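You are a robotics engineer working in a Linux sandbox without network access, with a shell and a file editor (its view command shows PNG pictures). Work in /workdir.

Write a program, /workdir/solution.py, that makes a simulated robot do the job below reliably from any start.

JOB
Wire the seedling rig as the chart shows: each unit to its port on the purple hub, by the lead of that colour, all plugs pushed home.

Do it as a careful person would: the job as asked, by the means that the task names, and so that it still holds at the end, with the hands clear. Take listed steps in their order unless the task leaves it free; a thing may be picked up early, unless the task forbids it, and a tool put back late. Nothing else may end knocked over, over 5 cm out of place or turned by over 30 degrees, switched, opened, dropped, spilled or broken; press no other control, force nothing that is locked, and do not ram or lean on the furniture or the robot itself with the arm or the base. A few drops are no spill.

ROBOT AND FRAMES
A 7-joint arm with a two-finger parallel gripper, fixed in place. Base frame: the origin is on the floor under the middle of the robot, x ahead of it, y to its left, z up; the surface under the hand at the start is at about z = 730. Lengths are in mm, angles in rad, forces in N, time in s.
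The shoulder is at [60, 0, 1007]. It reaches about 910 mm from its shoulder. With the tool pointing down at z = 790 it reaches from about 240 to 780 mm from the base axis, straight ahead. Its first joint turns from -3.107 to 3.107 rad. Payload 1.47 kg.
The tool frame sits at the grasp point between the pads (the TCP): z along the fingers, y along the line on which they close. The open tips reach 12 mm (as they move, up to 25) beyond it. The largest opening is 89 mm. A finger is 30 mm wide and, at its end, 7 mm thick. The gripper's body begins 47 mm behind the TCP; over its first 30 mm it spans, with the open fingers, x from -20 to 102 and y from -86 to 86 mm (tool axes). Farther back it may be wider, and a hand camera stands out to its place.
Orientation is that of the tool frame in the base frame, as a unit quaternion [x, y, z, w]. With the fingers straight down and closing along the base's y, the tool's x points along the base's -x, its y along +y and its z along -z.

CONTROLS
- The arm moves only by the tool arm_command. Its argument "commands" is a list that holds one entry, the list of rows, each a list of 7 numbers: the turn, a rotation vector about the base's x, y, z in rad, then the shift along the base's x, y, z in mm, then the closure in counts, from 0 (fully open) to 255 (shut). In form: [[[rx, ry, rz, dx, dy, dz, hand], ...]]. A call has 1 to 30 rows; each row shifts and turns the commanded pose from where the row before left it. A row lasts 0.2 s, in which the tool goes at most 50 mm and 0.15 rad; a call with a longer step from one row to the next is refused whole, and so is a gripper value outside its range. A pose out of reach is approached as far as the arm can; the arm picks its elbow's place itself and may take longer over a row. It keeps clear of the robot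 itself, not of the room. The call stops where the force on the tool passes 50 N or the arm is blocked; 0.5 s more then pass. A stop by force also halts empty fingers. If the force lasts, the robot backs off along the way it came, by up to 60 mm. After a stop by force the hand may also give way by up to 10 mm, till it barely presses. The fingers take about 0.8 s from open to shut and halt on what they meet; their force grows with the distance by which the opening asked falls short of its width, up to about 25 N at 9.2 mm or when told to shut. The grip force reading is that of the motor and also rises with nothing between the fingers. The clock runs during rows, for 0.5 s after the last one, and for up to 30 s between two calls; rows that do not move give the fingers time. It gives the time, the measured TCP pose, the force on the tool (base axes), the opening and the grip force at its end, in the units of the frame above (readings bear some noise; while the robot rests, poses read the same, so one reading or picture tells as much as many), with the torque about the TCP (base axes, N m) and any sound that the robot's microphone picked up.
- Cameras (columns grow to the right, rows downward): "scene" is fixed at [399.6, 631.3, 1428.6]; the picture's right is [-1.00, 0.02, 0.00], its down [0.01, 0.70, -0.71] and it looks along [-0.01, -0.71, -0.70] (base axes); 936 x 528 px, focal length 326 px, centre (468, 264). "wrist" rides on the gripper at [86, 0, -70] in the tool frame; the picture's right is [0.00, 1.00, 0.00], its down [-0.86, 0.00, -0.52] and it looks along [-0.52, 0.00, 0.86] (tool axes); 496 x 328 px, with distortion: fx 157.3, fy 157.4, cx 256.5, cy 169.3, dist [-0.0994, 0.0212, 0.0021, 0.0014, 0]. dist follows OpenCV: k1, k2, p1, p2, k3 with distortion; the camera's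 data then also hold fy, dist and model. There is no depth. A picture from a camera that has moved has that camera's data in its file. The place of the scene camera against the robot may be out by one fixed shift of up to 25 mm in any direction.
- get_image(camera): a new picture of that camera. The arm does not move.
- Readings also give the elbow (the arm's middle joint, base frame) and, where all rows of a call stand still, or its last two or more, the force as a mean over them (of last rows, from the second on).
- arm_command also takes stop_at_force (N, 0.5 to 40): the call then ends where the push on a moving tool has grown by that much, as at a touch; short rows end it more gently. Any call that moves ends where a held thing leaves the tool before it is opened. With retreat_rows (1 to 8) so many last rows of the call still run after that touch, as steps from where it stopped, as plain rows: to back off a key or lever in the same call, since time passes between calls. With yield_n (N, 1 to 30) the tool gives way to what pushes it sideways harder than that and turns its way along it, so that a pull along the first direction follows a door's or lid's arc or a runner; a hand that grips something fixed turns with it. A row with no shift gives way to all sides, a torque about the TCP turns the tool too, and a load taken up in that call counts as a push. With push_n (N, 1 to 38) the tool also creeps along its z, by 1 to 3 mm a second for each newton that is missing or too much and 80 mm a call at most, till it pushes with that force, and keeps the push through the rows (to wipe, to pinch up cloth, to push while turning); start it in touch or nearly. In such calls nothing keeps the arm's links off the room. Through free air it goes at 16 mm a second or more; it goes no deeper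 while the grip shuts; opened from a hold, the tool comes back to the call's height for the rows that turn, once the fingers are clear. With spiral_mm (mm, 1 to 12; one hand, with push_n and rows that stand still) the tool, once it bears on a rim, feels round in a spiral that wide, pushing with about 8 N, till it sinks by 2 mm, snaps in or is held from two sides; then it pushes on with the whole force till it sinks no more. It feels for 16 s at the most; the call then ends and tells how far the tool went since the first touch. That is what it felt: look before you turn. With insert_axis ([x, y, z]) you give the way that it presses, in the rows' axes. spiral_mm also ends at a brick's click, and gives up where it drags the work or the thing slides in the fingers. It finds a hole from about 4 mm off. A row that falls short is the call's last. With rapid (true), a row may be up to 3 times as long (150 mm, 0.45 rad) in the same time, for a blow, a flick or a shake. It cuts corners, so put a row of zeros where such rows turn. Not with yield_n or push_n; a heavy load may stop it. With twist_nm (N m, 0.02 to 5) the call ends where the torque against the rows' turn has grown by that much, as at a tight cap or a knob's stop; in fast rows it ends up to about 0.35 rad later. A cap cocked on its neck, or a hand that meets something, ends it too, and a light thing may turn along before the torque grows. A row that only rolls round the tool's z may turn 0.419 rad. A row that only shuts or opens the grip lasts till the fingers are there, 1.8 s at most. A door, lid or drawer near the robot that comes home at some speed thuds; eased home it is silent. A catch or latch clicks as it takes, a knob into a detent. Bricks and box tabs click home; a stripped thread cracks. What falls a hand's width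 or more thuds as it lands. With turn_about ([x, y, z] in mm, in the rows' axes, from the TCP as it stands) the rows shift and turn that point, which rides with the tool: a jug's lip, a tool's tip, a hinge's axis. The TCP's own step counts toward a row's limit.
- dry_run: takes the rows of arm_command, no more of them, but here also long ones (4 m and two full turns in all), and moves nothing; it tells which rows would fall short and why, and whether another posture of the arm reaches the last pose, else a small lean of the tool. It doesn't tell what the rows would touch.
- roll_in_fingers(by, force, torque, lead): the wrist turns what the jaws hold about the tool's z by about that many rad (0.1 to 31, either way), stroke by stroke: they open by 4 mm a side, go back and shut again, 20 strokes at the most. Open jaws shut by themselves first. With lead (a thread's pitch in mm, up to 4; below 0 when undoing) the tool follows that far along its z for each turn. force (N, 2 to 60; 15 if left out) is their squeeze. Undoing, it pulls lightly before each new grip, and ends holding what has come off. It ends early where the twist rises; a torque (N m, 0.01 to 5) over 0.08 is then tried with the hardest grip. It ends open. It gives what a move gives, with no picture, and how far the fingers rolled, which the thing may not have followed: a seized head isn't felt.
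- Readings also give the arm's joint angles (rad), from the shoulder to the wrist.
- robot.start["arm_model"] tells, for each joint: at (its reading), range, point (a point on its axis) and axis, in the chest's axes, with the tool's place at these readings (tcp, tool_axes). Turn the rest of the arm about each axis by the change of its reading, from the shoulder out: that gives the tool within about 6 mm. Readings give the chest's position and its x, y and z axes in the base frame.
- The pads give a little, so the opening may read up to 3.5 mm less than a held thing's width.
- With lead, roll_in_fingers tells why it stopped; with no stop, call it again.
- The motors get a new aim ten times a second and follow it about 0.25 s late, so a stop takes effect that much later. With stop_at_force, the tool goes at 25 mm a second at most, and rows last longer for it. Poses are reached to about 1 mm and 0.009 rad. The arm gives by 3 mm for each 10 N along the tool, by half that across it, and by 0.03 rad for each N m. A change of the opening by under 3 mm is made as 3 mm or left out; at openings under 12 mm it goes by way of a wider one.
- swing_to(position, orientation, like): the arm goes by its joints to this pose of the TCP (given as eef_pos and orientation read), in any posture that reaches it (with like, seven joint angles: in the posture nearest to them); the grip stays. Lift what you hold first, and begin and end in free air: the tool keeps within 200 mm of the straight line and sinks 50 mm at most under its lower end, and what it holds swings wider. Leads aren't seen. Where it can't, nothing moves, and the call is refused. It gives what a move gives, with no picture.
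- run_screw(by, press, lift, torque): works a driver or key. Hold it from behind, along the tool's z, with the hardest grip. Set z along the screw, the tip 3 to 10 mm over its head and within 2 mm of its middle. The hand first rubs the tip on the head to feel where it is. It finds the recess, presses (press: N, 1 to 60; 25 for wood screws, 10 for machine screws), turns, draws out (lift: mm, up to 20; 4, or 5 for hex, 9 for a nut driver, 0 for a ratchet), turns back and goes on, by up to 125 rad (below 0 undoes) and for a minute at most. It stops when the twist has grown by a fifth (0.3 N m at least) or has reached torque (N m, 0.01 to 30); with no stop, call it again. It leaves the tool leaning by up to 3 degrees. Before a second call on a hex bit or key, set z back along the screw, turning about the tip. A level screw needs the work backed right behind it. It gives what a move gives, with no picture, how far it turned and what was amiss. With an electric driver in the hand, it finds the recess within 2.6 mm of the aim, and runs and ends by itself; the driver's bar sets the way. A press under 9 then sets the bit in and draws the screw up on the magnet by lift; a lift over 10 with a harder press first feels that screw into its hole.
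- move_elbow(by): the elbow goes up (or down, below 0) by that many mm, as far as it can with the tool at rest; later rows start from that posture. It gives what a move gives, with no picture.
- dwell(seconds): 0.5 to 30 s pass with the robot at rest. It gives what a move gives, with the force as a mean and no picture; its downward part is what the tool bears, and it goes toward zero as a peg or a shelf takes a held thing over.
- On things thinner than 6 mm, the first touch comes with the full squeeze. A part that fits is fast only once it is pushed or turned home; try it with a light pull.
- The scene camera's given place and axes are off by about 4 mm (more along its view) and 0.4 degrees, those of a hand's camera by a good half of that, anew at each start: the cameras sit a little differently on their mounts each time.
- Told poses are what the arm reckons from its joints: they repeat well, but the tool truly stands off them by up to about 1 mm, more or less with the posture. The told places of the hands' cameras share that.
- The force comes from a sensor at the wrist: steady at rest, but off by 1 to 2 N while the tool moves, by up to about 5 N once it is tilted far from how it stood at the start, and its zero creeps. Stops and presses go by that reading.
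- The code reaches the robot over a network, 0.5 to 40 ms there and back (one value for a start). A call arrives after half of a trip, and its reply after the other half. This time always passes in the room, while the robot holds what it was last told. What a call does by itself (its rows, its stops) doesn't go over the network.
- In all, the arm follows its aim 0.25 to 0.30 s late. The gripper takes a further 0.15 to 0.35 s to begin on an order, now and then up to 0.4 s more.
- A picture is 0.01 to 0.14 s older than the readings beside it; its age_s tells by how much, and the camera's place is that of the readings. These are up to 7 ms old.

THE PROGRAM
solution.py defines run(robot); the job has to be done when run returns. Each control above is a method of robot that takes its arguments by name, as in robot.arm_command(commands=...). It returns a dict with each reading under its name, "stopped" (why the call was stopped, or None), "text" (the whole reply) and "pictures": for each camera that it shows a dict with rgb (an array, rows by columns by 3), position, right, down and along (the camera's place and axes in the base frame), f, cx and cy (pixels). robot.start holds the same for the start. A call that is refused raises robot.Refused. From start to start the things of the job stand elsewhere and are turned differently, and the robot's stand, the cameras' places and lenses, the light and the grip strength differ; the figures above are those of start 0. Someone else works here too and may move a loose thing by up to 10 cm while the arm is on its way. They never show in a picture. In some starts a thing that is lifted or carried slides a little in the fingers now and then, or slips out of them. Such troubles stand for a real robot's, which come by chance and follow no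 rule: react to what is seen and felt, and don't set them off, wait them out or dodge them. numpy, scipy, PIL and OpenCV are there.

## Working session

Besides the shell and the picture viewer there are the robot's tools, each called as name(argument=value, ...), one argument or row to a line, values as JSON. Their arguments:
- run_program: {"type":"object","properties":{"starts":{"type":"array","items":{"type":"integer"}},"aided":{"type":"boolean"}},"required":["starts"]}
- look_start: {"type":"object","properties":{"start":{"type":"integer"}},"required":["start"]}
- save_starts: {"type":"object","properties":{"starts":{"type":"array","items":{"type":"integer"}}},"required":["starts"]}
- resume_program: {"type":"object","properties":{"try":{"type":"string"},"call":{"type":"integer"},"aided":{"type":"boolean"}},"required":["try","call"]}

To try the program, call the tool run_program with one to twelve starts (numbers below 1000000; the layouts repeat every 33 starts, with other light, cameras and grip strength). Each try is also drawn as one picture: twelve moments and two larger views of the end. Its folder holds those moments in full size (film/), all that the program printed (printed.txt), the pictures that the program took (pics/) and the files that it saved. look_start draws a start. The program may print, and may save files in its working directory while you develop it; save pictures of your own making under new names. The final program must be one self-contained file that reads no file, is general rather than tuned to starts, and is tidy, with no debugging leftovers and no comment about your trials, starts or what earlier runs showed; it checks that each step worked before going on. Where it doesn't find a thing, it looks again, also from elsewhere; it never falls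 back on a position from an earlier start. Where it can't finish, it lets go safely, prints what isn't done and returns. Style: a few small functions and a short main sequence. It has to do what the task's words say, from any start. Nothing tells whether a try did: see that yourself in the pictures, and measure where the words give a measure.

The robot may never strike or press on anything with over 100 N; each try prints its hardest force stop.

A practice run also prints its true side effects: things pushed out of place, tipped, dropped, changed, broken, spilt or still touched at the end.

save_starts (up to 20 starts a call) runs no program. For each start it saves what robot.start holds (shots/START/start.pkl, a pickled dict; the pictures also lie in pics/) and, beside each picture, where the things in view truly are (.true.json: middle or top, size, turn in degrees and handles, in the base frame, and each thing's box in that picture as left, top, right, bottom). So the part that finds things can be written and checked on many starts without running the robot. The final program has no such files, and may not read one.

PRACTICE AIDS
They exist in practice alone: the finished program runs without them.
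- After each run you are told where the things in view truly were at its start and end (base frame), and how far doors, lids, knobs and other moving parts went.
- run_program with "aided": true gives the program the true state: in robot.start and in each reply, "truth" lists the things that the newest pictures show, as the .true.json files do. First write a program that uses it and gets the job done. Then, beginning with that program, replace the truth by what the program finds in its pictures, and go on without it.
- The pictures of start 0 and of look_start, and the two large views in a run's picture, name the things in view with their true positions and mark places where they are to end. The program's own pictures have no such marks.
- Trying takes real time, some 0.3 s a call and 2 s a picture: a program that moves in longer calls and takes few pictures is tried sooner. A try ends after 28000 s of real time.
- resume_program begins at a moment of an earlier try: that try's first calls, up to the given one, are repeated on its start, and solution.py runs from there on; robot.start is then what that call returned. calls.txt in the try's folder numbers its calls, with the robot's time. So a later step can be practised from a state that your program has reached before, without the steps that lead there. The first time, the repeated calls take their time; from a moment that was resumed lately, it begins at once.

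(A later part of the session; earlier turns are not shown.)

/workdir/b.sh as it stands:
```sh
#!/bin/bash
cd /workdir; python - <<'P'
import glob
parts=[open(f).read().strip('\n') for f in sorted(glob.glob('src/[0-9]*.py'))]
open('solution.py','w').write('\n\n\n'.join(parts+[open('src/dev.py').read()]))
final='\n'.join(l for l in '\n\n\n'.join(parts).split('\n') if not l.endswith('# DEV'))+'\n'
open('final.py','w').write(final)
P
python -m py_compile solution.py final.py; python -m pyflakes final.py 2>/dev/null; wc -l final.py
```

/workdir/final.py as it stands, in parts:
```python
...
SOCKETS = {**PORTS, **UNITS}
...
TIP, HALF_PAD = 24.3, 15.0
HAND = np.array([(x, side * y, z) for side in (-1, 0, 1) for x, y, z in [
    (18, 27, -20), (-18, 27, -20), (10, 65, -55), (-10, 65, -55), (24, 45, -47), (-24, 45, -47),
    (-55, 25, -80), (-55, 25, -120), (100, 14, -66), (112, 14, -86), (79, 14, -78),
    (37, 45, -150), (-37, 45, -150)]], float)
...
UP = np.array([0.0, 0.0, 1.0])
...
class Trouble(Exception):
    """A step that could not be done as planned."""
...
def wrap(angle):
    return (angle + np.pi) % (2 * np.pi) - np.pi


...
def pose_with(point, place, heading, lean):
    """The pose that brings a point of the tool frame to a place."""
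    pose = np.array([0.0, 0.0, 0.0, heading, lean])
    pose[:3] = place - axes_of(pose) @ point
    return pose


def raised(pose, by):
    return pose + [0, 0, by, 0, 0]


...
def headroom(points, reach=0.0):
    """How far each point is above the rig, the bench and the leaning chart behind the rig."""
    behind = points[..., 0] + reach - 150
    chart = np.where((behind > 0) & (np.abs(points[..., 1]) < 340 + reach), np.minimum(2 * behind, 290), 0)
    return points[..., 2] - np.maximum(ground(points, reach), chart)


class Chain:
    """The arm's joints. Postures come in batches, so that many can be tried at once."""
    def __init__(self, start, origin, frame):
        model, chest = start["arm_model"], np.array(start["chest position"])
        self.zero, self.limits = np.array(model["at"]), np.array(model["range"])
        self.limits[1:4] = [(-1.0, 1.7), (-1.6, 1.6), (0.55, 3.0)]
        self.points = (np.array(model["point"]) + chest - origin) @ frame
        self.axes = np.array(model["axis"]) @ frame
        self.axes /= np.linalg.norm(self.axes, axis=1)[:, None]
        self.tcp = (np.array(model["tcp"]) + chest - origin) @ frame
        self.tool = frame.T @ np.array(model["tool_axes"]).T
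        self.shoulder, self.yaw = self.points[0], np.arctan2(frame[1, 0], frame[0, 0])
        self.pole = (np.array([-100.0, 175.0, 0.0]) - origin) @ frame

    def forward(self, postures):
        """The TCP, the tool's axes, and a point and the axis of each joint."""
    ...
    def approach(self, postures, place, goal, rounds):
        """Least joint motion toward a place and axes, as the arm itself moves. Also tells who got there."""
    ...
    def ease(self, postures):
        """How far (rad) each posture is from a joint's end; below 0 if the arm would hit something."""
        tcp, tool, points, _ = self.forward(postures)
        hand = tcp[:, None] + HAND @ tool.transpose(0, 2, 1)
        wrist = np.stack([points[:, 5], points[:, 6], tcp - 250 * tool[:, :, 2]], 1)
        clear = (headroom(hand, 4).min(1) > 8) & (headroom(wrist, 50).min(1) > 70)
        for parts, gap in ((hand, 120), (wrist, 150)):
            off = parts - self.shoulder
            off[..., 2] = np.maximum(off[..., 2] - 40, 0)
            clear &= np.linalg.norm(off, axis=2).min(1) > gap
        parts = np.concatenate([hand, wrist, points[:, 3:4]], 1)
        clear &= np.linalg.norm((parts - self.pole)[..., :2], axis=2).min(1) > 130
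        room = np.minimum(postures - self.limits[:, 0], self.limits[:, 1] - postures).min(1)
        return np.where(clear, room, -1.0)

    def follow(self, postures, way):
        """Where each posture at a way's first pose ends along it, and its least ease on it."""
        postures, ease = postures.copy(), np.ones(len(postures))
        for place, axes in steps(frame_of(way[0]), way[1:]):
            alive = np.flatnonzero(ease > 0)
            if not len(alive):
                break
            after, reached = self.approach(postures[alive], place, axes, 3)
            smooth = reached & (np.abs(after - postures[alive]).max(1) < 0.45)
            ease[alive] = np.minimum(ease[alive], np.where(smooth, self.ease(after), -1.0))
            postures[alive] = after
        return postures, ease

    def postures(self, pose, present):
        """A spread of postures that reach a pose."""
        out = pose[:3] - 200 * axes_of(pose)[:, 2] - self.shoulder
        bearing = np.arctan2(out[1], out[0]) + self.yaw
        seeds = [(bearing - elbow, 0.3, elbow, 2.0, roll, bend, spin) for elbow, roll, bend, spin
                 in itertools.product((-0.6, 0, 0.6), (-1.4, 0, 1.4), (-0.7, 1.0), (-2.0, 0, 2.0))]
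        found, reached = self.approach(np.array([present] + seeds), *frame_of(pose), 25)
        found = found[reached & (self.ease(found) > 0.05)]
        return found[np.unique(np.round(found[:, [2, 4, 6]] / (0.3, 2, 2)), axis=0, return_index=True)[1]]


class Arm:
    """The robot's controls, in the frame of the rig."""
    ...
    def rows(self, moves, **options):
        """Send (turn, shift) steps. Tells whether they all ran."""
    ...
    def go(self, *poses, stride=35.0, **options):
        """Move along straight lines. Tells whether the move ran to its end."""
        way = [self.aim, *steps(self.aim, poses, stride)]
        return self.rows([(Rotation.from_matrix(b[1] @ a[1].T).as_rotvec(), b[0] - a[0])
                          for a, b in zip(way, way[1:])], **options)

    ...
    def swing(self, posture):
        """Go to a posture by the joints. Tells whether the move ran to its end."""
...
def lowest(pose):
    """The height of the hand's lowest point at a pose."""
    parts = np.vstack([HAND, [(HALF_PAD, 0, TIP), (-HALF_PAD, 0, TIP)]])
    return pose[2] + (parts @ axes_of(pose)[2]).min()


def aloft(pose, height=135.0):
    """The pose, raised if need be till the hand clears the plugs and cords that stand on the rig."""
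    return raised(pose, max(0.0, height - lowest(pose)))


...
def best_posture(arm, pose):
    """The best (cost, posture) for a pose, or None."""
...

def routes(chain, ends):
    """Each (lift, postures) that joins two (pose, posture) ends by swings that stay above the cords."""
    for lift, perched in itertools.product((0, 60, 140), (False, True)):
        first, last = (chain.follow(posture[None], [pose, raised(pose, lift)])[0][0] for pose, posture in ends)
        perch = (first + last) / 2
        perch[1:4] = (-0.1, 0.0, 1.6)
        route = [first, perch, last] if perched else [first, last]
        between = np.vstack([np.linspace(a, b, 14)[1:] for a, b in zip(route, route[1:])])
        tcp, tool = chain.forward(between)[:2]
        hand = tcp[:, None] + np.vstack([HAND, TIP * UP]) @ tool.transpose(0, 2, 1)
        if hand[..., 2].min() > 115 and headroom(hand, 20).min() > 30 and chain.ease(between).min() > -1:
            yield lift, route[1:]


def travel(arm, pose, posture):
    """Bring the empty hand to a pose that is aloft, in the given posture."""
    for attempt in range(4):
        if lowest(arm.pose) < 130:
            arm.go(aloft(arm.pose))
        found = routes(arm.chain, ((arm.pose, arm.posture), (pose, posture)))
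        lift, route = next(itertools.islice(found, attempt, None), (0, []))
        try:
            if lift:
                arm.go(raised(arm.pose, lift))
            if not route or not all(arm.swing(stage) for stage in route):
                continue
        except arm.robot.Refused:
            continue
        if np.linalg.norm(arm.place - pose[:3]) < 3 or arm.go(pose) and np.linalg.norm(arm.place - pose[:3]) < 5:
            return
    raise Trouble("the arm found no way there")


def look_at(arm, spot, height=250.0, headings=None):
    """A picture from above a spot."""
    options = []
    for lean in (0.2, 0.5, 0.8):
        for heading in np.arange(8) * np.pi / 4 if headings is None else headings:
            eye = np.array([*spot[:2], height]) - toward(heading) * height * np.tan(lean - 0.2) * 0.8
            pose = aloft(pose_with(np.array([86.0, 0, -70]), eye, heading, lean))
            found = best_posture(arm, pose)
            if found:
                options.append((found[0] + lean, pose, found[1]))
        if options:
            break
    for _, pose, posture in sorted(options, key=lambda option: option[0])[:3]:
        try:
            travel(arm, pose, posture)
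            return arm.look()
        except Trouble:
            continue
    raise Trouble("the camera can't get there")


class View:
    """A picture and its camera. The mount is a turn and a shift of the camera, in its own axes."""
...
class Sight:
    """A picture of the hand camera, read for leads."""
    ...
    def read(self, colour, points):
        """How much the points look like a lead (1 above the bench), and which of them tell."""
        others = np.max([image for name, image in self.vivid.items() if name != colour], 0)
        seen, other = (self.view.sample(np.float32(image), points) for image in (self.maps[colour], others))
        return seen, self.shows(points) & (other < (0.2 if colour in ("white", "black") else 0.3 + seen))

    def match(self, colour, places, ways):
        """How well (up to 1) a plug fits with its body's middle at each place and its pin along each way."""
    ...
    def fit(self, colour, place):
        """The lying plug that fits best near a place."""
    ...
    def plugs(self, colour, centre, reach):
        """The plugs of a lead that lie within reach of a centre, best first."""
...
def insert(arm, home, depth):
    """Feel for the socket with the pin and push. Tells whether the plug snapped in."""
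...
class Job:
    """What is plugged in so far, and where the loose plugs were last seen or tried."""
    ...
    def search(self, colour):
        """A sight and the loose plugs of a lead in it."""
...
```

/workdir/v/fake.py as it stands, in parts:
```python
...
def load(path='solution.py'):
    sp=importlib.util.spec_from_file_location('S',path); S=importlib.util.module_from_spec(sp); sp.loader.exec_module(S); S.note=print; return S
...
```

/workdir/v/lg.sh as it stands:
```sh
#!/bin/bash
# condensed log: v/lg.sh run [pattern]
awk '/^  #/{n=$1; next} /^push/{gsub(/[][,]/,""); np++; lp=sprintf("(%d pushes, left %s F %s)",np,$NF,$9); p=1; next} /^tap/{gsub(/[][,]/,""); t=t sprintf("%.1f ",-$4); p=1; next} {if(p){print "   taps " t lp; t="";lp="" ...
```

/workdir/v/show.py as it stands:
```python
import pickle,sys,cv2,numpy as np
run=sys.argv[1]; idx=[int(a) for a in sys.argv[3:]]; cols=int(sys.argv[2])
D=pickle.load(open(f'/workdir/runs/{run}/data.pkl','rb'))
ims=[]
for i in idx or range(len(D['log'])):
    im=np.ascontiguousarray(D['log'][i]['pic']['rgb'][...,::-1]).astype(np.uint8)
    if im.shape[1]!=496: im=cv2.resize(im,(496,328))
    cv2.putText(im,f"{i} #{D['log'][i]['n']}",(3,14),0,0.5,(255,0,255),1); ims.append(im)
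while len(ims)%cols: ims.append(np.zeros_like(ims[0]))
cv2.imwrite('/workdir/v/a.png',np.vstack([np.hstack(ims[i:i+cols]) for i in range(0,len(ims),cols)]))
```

View /workdir/v/a.png

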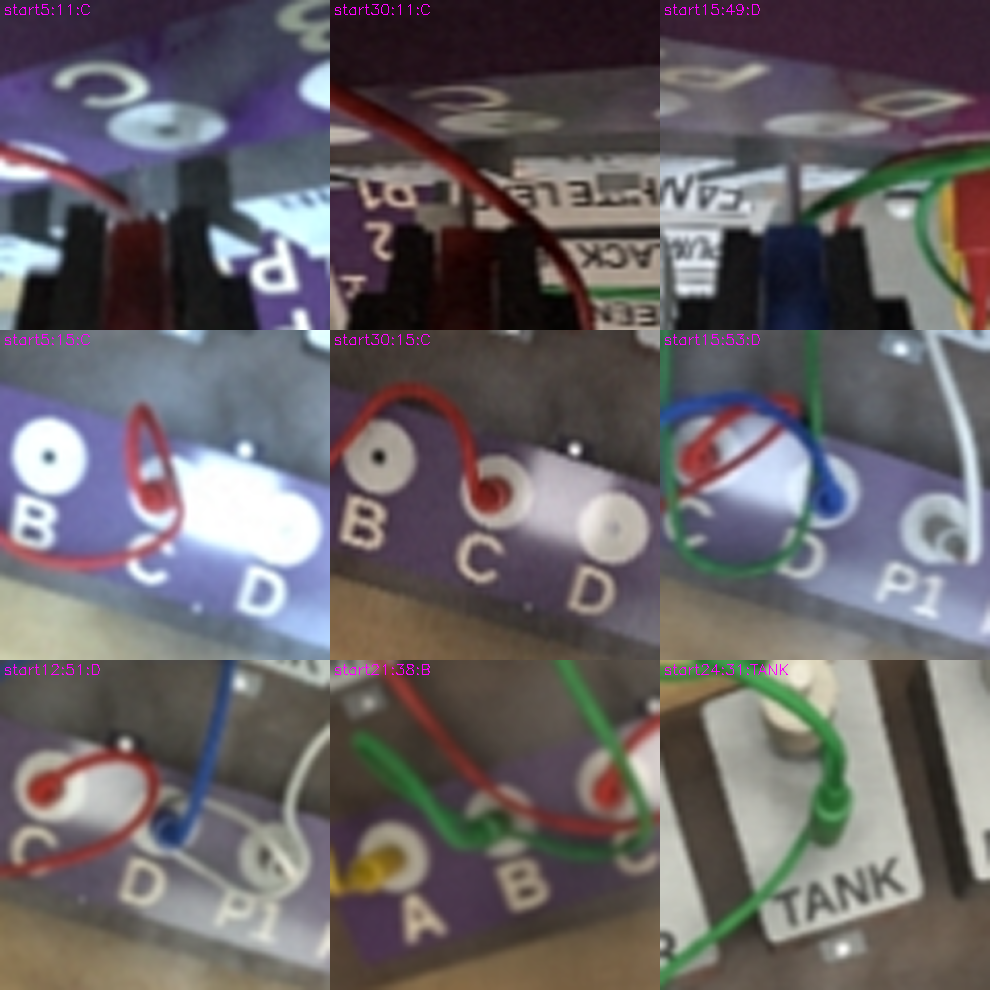

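```bash
cd /workdir && cat > v/traps.py <<'E'
import re,sys,glob,numpy as np
sys.path.insert(0,'/workdir')
import final as S
for f in sorted(glob.glob(f'runs/{sys.argv[1]}_start*/log.txt')):
    cur=None; rows=[]
    for l in open(f):
        if l.startswith('PLAN'):
            m=re.match(r'PLAN (\w+) (\w+) \(([-\d.]+),([-\d.]+).* lean (\d+) .* land ([-\d.]+)',l); cur=dict(c=m[1],n=m[2],y=float(m[4]),L=int(m[5]),land=float(m[6]),p=[],snap=None,press=0)
        elif l.startswith(('DRAW','SHIFT','MEND')): cur=None
        elif cur and l.startswith('hover'):
            cur['pic']=int(l.split()[1]); cur['h']=float(re.search(r'\[([-\d.]+)',l)[1]); rows.append(cur)
        elif cur and l.startswith('push'):
            v=[float(x) for x in re.findall(r'-?\d+\.\d+',l)]; cur['p'].append((v[-1],v[7],cur['press']))
        elif cur and l.startswith('press'): cur['press']=1
        elif cur and 'snap' in l and l.startswith('EVENT'): cur['snap']=len(cur['p'])
    for r in rows:
        if not r['p']: continue
        s1=[p for p in r['p'] if not p[2]]; s2=[p for p in r['p'] if p[2]]
        bad = r['snap'] is None or (max(p[1] for p in s2)>13 if s2 else s1[-1][1]>15.5)
        y=S.SOCKETS[r['n']][1]; side=np.sign((r['land'] if r['n'] in S.PORTS else r['y'])-y)
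        print(f.split('/')[1][4:],r['c'],r['n'],r['pic'],'L',r['L'],'skew',round(S.wrap(r['h']-np.pi),2),'side',side,'BAD' if bad else 'ok')
E
python v/traps.py 013 > v/traps.txt; grep BAD v/traps.txt; awk '{k=($3 ~ /^(A|B|C|D|P1|P2)$/ ? "port":"unit") " " ($8*$10>0?"same":"opp") " " ($8*$8>0.1?"big":"small"); n[k]++; if($11=="BAD")b[k]++} END{for(k in n) print k,n[k],b[k]+0}' v/traps.txt | sort
```

```text
start0 green B 29 L 58 skew 0.3 side -1.0 BAD
start1 red SOIL 14 L 52 skew 0.3 side -1.0 BAD
start1 red C 32 L 52 skew 0.55 side -1.0 BAD
start1 yellow LIGHT 48 L 52 skew 0.55 side -1.0 BAD
start1 green B 53 L 38 skew -0.3 side 1.0 BAD
start1 white FAN 74 L 52 skew -0.3 side 1.0 BAD
start1 white P1 84 L 58 skew -0.3 side 1.0 BAD
start1 white P1 100 L 58 skew -0.3 side 1.0 BAD
start12 white P1 37 L 58 skew 0.3 side 1.0 BAD
start12 blue D 45 L 58 skew 0.3 side 1.0 BAD
start14 red SOIL 18 L 58 skew 0.3 side 1.0 BAD
start15 yellow A 21 L 52 skew 0.85 side -1.0 BAD
start15 blue D 49 L 38 skew 0.55 side 1.0 BAD
start21 green B 32 L 58 skew -0.3 side -1.0 BAD
start24 green TANK 30 L 52 skew 0.3 side -1.0 BAD
start30 red C 11 L 38 skew -0.3 side 1.0 BAD
start5 red C 11 L 52 skew -0.55 side 1.0 BAD
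start5 yellow A 19 L 52 skew 0.55 side -1.0 BAD
start5 black P2 64 L 58 skew -0.55 side 1.0 BAD
port opp big 19 5
port opp small 12 5
port same big 7 1
port same small 23 3
unit opp big 12 1
unit opp small 27 3
unit same big 1 0
unit same small 16 1
```

```bash
cd /workdir && v/lg.sh 013_start24 | grep -A14 "OVERVIEW white" | cut -c1-170;  v/lg.sh 013_start15 | grep -A4 "OVERVIEW blue" | cut -c1-170; python v/show.py 013_start24 2 41 46 47 49 && cp v/a.png v/b.png && python v/show.py 013_start15 2 54 55 && python -c "
import cv2,numpy as np
cv2.imwrite('v/a.png',np.vstack([cv2.imread('v/b.png'),cv2.imread('v/a.png')]))"
```

```text
#435 OVERVIEW white 41
#437 search blue 42 [-101.0, -462.0] [] T(-81,11,6 t90) T(-63,19,6 t90)
#439 search blue 43 [-80.0, 300.0] [] T(-81,11,6 t90) T(-63,19,6 t90)
#441 search blue 44 [-80.0, -300.0] [] T(-81,11,6 t90) T(-63,19,6 t90)
#443 search blue 45 [-90.0, 0.0] ['(-62.0,16.6,6 h1.57 s0.96)', '(-80.0,8.3,6 h1.65 s0.95)'] T(-81,11,6 t90) T(-63,19,6 t90)
#443 PLAN blue D (-80.0,8.3,6 h1.65 s0.95) lean 38 mess 0.39 land 238.0
#446 close (-79.6,7.9,6 h1.65 s0.96) true(-80.6,11.1,6.0 h-1.49 tilt90)
#449 touch [-0.33, 0.46, 8.66]
#449 TROUBLE blue something lies under the fingers
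#453 search blue 47 [-62.0, 17.0] ['(-80.0,8.0,6 h1.65 s0.96)', '(-62.4,16.1,6 h1.57 s0.95)'] T(-81,11,6 t90) T(-63,19,6 t90)
#453 SHIFT blue D (-80.0,8.0,6 h1.65 s0.96) lean 17 mess 0.32
#456 close (-79.6,7.3,6 h1.63 s0.95) true(-80.6,11.1,6.0 h-1.50 tilt90)
#461 touch [-0.11, 0.38, 10.3]
#461 TROUBLE blue something lies under the fingers
#465 search blue 49 [-80.0, 8.0] ['(-62.0,16.6,6 h1.55 s0.95)', '(-80.4,8.5,6 h1.65 s0.94)'] T(-81,11,6 t90) T(-63,19,6 t90)
#577 OVERVIEW blue 53
#579 search black 54 [-52.0, 309.0] [] T(-118,268,6 t90) T(-120,256,6 t90)
#581 search black 55 [-80.0, -300.0] [] T(-118,268,6 t90) T(-120,256,6 t90)
#583 search black 56 [-90.0, 0.0] [] T(-118,268,6 t90) T(-120,256,6 t90)
#585 search black 57 [60.0, 320.0] [] T(-118,268,6 t90) T(-120,256,6 t90)
```

View /workdir/v/a.png

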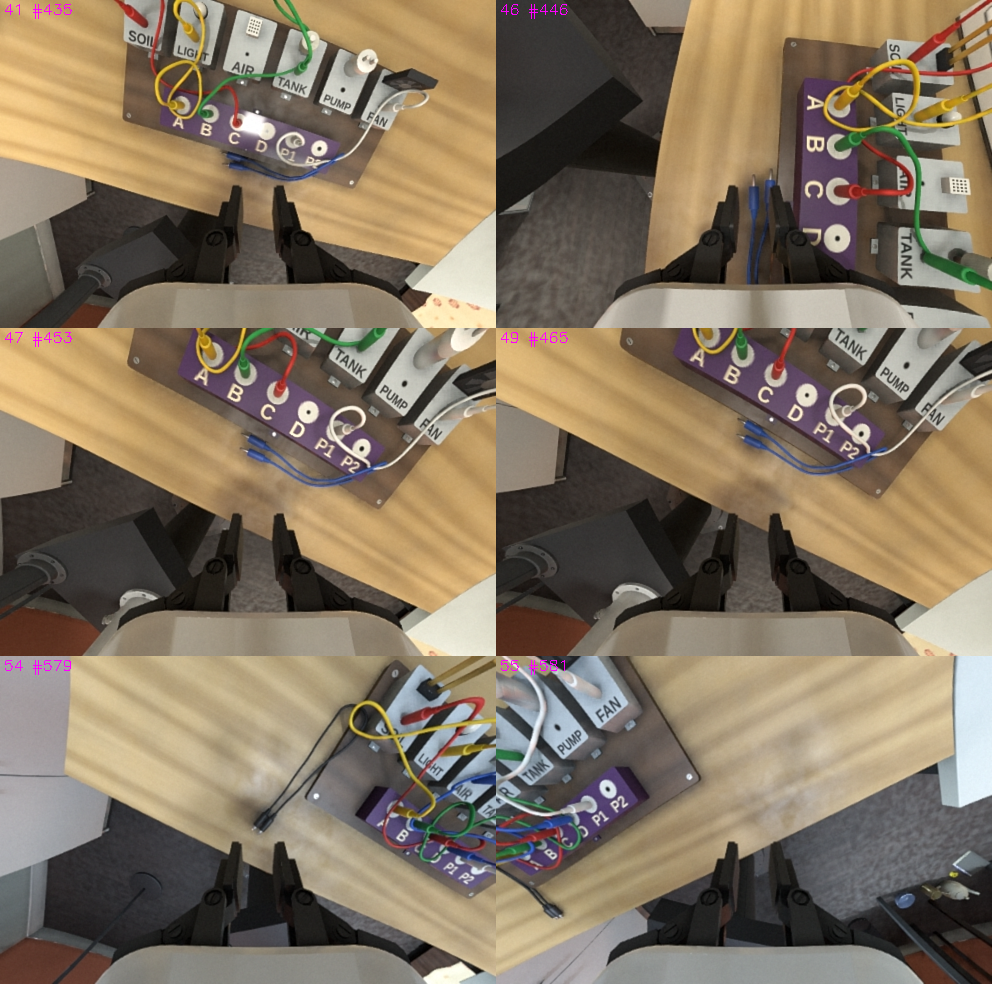

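```bash
cd /workdir && cat > v/t12.py <<'E'
import pickle,sys,re,numpy as np
sys.path.insert(0,'/workdir')
import final as S
np.set_printoptions(precision=2,suppress=True,linewidth=150)
for s,q0,q1 in [(24,[0.83,0.34,0.42,2.47,-0.89,0.11,-2.45],[-0.64,0.25,2.0,2.48,-0.45,0.5,-2.81]),(3,[-0.8,0.54,1.05,2.39,-1.34,0.66,-1.29],[-1.45,0.41,1.82,2.4,-0.89,0.86,-1.64]),(31,[1.72,0.47,-1.11,2.66,1.29,0.2,2.73],[2.34,0.87,-1.97,2.66,0.96,0.82,2.96]),(0,[1.24,0.32,-1.46,2.87,-1.06,-0.62,-2.43],[1.74,0.52,-2.1,2.66,-1.78,-0.76,-1.68])]:
    st=pickle.load(open(f'shots/{s}/start.pkl','rb')); d=pickle.load(open(f'runs/013_start{s}/data.pkl','rb'))
    c=S.Chain(st,d['origin'],d['frame']); c.limits=np.array(st['arm_model']['range'])
    q=np.array([q0]); p,a=[x[0] for x in c.forward(q)[:2]]; p1,a1=[x[0] for x in c.forward(np.array([q1]))[:2]]
    for t in np.linspace(0,1,10)[1:]: q,ok=c.approach(q,p+t*(p1-p),a1,3)
    print(s,q[0],np.array(q1),ok, 'elbow',c.forward(np.array([q1]))[2][0,3]-c.shoulder)
print(np.array(st['arm_model']['range']).T)
E
python v/t12.py; python - <<'E'
import pickle,sys,numpy as np
sys.path.insert(0,'/workdir')
import final as S
d=pickle.load(open('/workdir/runs/013_start15/data.pkl','rb')); e=d['log'][54]
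class A: pass
a=A(); a.tint=d['tint']; st=e['state']; a.place=(np.array(st['eef_pos'])-d['origin'])@d['frame']; a.axes=d['frame'].T@S.Rotation.from_quat(st['orientation']).as_matrix(); a.width=st['grip_width']
s=S.Sight(a,S.View(e['pic'],d['origin'],d['frame'],d['mount']))
print(s.plugs('black',np.array([-52,309,0.]),200)); print(s.fit('black',np.array([-119,262,6.])))
E
```

```text
24 [ 0.61 -0.15  0.78  2.49  0.23  0.46 -3.05] [-0.64  0.25  2.    2.48 -0.45  0.5  -2.81] [False] elbow [ 54.5  -43.89 289.27]
3 [-1.47  0.39  1.83  2.4  -0.87  0.84 -1.65] [-1.45  0.41  1.82  2.4  -0.89  0.86 -1.64] [ True] elbow [ -24.37 -114.02  273.86]
31 [ 2.41  0.76 -2.02  2.68  0.85  0.73  3.04] [ 2.34  0.87 -1.97  2.66  0.96  0.82  2.96] [ True] elbow [ 52.08 209.95 204.49]
0 [ 1.74  0.52 -2.1   2.66 -1.78 -0.76 -1.68] [ 1.74  0.52 -2.1   2.66 -1.78 -0.76 -1.68] [ True] elbow [ 23.6  128.63 267.42]
[[-3.05 -2.02 -3.05 -0.05 -3.05 -1.66 -3.05]
 [ 3.05  2.06  3.05  3.16  3.05  3.11  3.05]]
[Plug(place=array([ 77.7, 243.3,   6. ]), heading=np.float64(-0.2741592653589793), score=np.float64(0.671602752384555)), Plug(place=array([-11.2, 228.5,   6. ]), heading=np.float64(2.977433388230814), score=np.float64(0.6336251535646503)), Plug(place=array([-120.2,  257.2,    6. ]), heading=np.float64(2.942433388230814), score=np.float64(0.6129599371837068))]
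Plug(place=array([-120.5,  257.5,    6. ]), heading=np.float64(2.9224333882308144), score=np.float64(0.6127969372478965))
```

```bash
cd /workdir && cp -r src src_v3 && python - <<'E'
import re
p='src/20_arm.py'; s=open(p).read()
s=s.replace("        self.limits[1:4] = [(-1.0, 1.7), (-1.6, 1.6), (0.55, 3.0)]\n","        self.limits[1:4] = [(-1.0, 1.7), (-2.9, 2.9), (0.55, 3.0)]\n")
s=s.replace("""        clear = (headroom(hand, 4).min(1) > 8) & (headroom(wrist, 50).min(1) > 70)
""","""        clear = (headroom(hand, 4).min(1) > 8) & (headroom(wrist, 50).min(1) > 70) & (points[:, 3, 2] > self.shoulder[2])
""")
s=s.replace("        found = found[reached & (self.ease(found) > 0.05)]\n","        found = found[reached & (self.ease(found) > 0.05) & (np.abs(found[:, 2]) < 1.6)]\n")
old=s[s.index("def routes("):s.index("def look_at(")]
new='''def routes(chain, ends):
    """Each (lift, postures) that joins two (pose, posture) ends by swings that stay above the cords."""
    for lift, perched in itertools.product((0, 60, 140, 240), (False, True)):
        first, last = (chain.follow(posture[None], [pose, raised(pose, lift)], -9)[0][0] if lift else posture
                       for pose, posture in ends)
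        perch = (first + last) / 2
        perch[1:4] = (-0.1, 0.0, 1.6)
        route = [first, perch, last] if perched else [first, last]
        between = np.vstack([np.linspace(a, b, 14)[1:] for a, b in zip(route, route[1:])])
        tcp, tool = chain.forward(between)[:2]
        hand = tcp[:, None] + np.vstack([HAND, TIP * UP]) @ tool.transpose(0, 2, 1)
        if hand[..., 2].min() > 115 and headroom(hand, 20).min() > 30 and chain.ease(between[3:]).min() > -1:
            yield lift, route[1:]


def travel(arm, pose, posture):
    """Bring the empty hand to a pose that is aloft, in the given posture."""
    for attempt in range(5):
        if lowest(arm.pose) < 130:
            arm.go(aloft(arm.pose))
        found = routes(arm.chain, ((arm.pose, arm.posture), (pose, posture)))
        lift, route = next(itertools.islice(found, attempt % 3, None), (0, []))
        try:
            if not route:
                arm.go(np.r_[(arm.place + (-60, 0, 400)) / 2, arm.pose[3], 0.0])
                continue
            if lift:
                arm.go(raised(arm.pose, lift))
            if not all(arm.swing(stage) for stage in route):
                continue
        except arm.robot.Refused:
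            continue
        if np.linalg.norm(arm.place - pose[:3]) < 3 or arm.go(pose) and np.linalg.norm(arm.place - pose[:3]) < 5:
            return
    raise Trouble("the arm found no way there")


'''
s=s.replace(old,new)
s=s.replace('''    def follow(self, postures, way):
        """Where each posture at a way's first pose ends along it, and its least ease on it."""''','''    def follow(self, postures, way, least=0.0):
        """Where each posture at a way's first pose ends along it, and its least ease on it."""''')
s=s.replace("alive = np.flatnonzero(ease > 0)\n            if not len","alive = np.flatnonzero(ease > least)\n            if not len")
open(p,'w').write(s)
E
./b.sh; cat > v/t13.py <<'E'
import pickle,sys,re,numpy as np,glob,collections
sys.path.insert(0,'/workdir')
import final as S
np.set_printoptions(precision=2,suppress=True,linewidth=150)
rng=np.random.default_rng(0); cnt=collections.Counter()
for s in (0,3,7,14,24,31,1,5):
    st=pickle.load(open(f'shots/{s}/start.pkl','rb')); d=pickle.load(open(f'runs/013_start{s}/data.pkl','rb'))
    class R: start=st
    a=S.Arm(R); a.origin,a.frame=d['origin'],d['frame']; a.chain=S.Chain(st,a.origin,a.frame); c=a.chain
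    qs=[eval(m) for m in re.findall(r' q (\[[^]]*\])',open(f'runs/013_start{s}/log.txt').read())]
    qs=np.array(qs); tcp,tool=c.forward(qs)[:2]; keep=np.flatnonzero(tcp[:,2]>140); keep=np.r_[keep[-3:],rng.choice(keep,12)]
    targets=[]
    for spot in S.Job.TOUR[:5]:
        pose=S.aloft(S.pose_with(np.array([86.0,0,-70]),np.array([*spot,250.]),0,0.2)); f=S.best_posture(a,pose)
        if f: targets.append((pose,f[1]))
    for i in keep:
        ax=tool[i]; pose=np.array([*tcp[i],np.arctan2(ax[0,1],-ax[1,1]),np.arctan2(ax[2,0],-ax[2,2])])
        for t in targets:
            r=next(S.routes(c,((pose,qs[i]),t)),None); cnt[None if r is None else (r[0],len(r[1]))]+=1
            if r is None: print(s,qs[i],pose)
print(cnt)
E
python v/t13.py
```

```text
1074 final.py
31 [ 2.34  0.87 -1.97  2.66  0.96  0.82  2.96] [-129.87 -208.21  163.73    2.19   -0.31]
31 [ 2.34  0.87 -1.97  2.66  0.96  0.82  2.96] [-129.87 -208.21  163.73    2.19   -0.31]
31 [ 2.41  0.83 -2.04  2.67  0.87  0.81  3.02] [-133.75 -203.72  171.08    2.19   -0.3 ]
Counter({(0, 1): 452, (0, 2): 97, (60, 1): 24, (240, 1): 12, (140, 2): 9, (140, 1): 3, None: 3})
```

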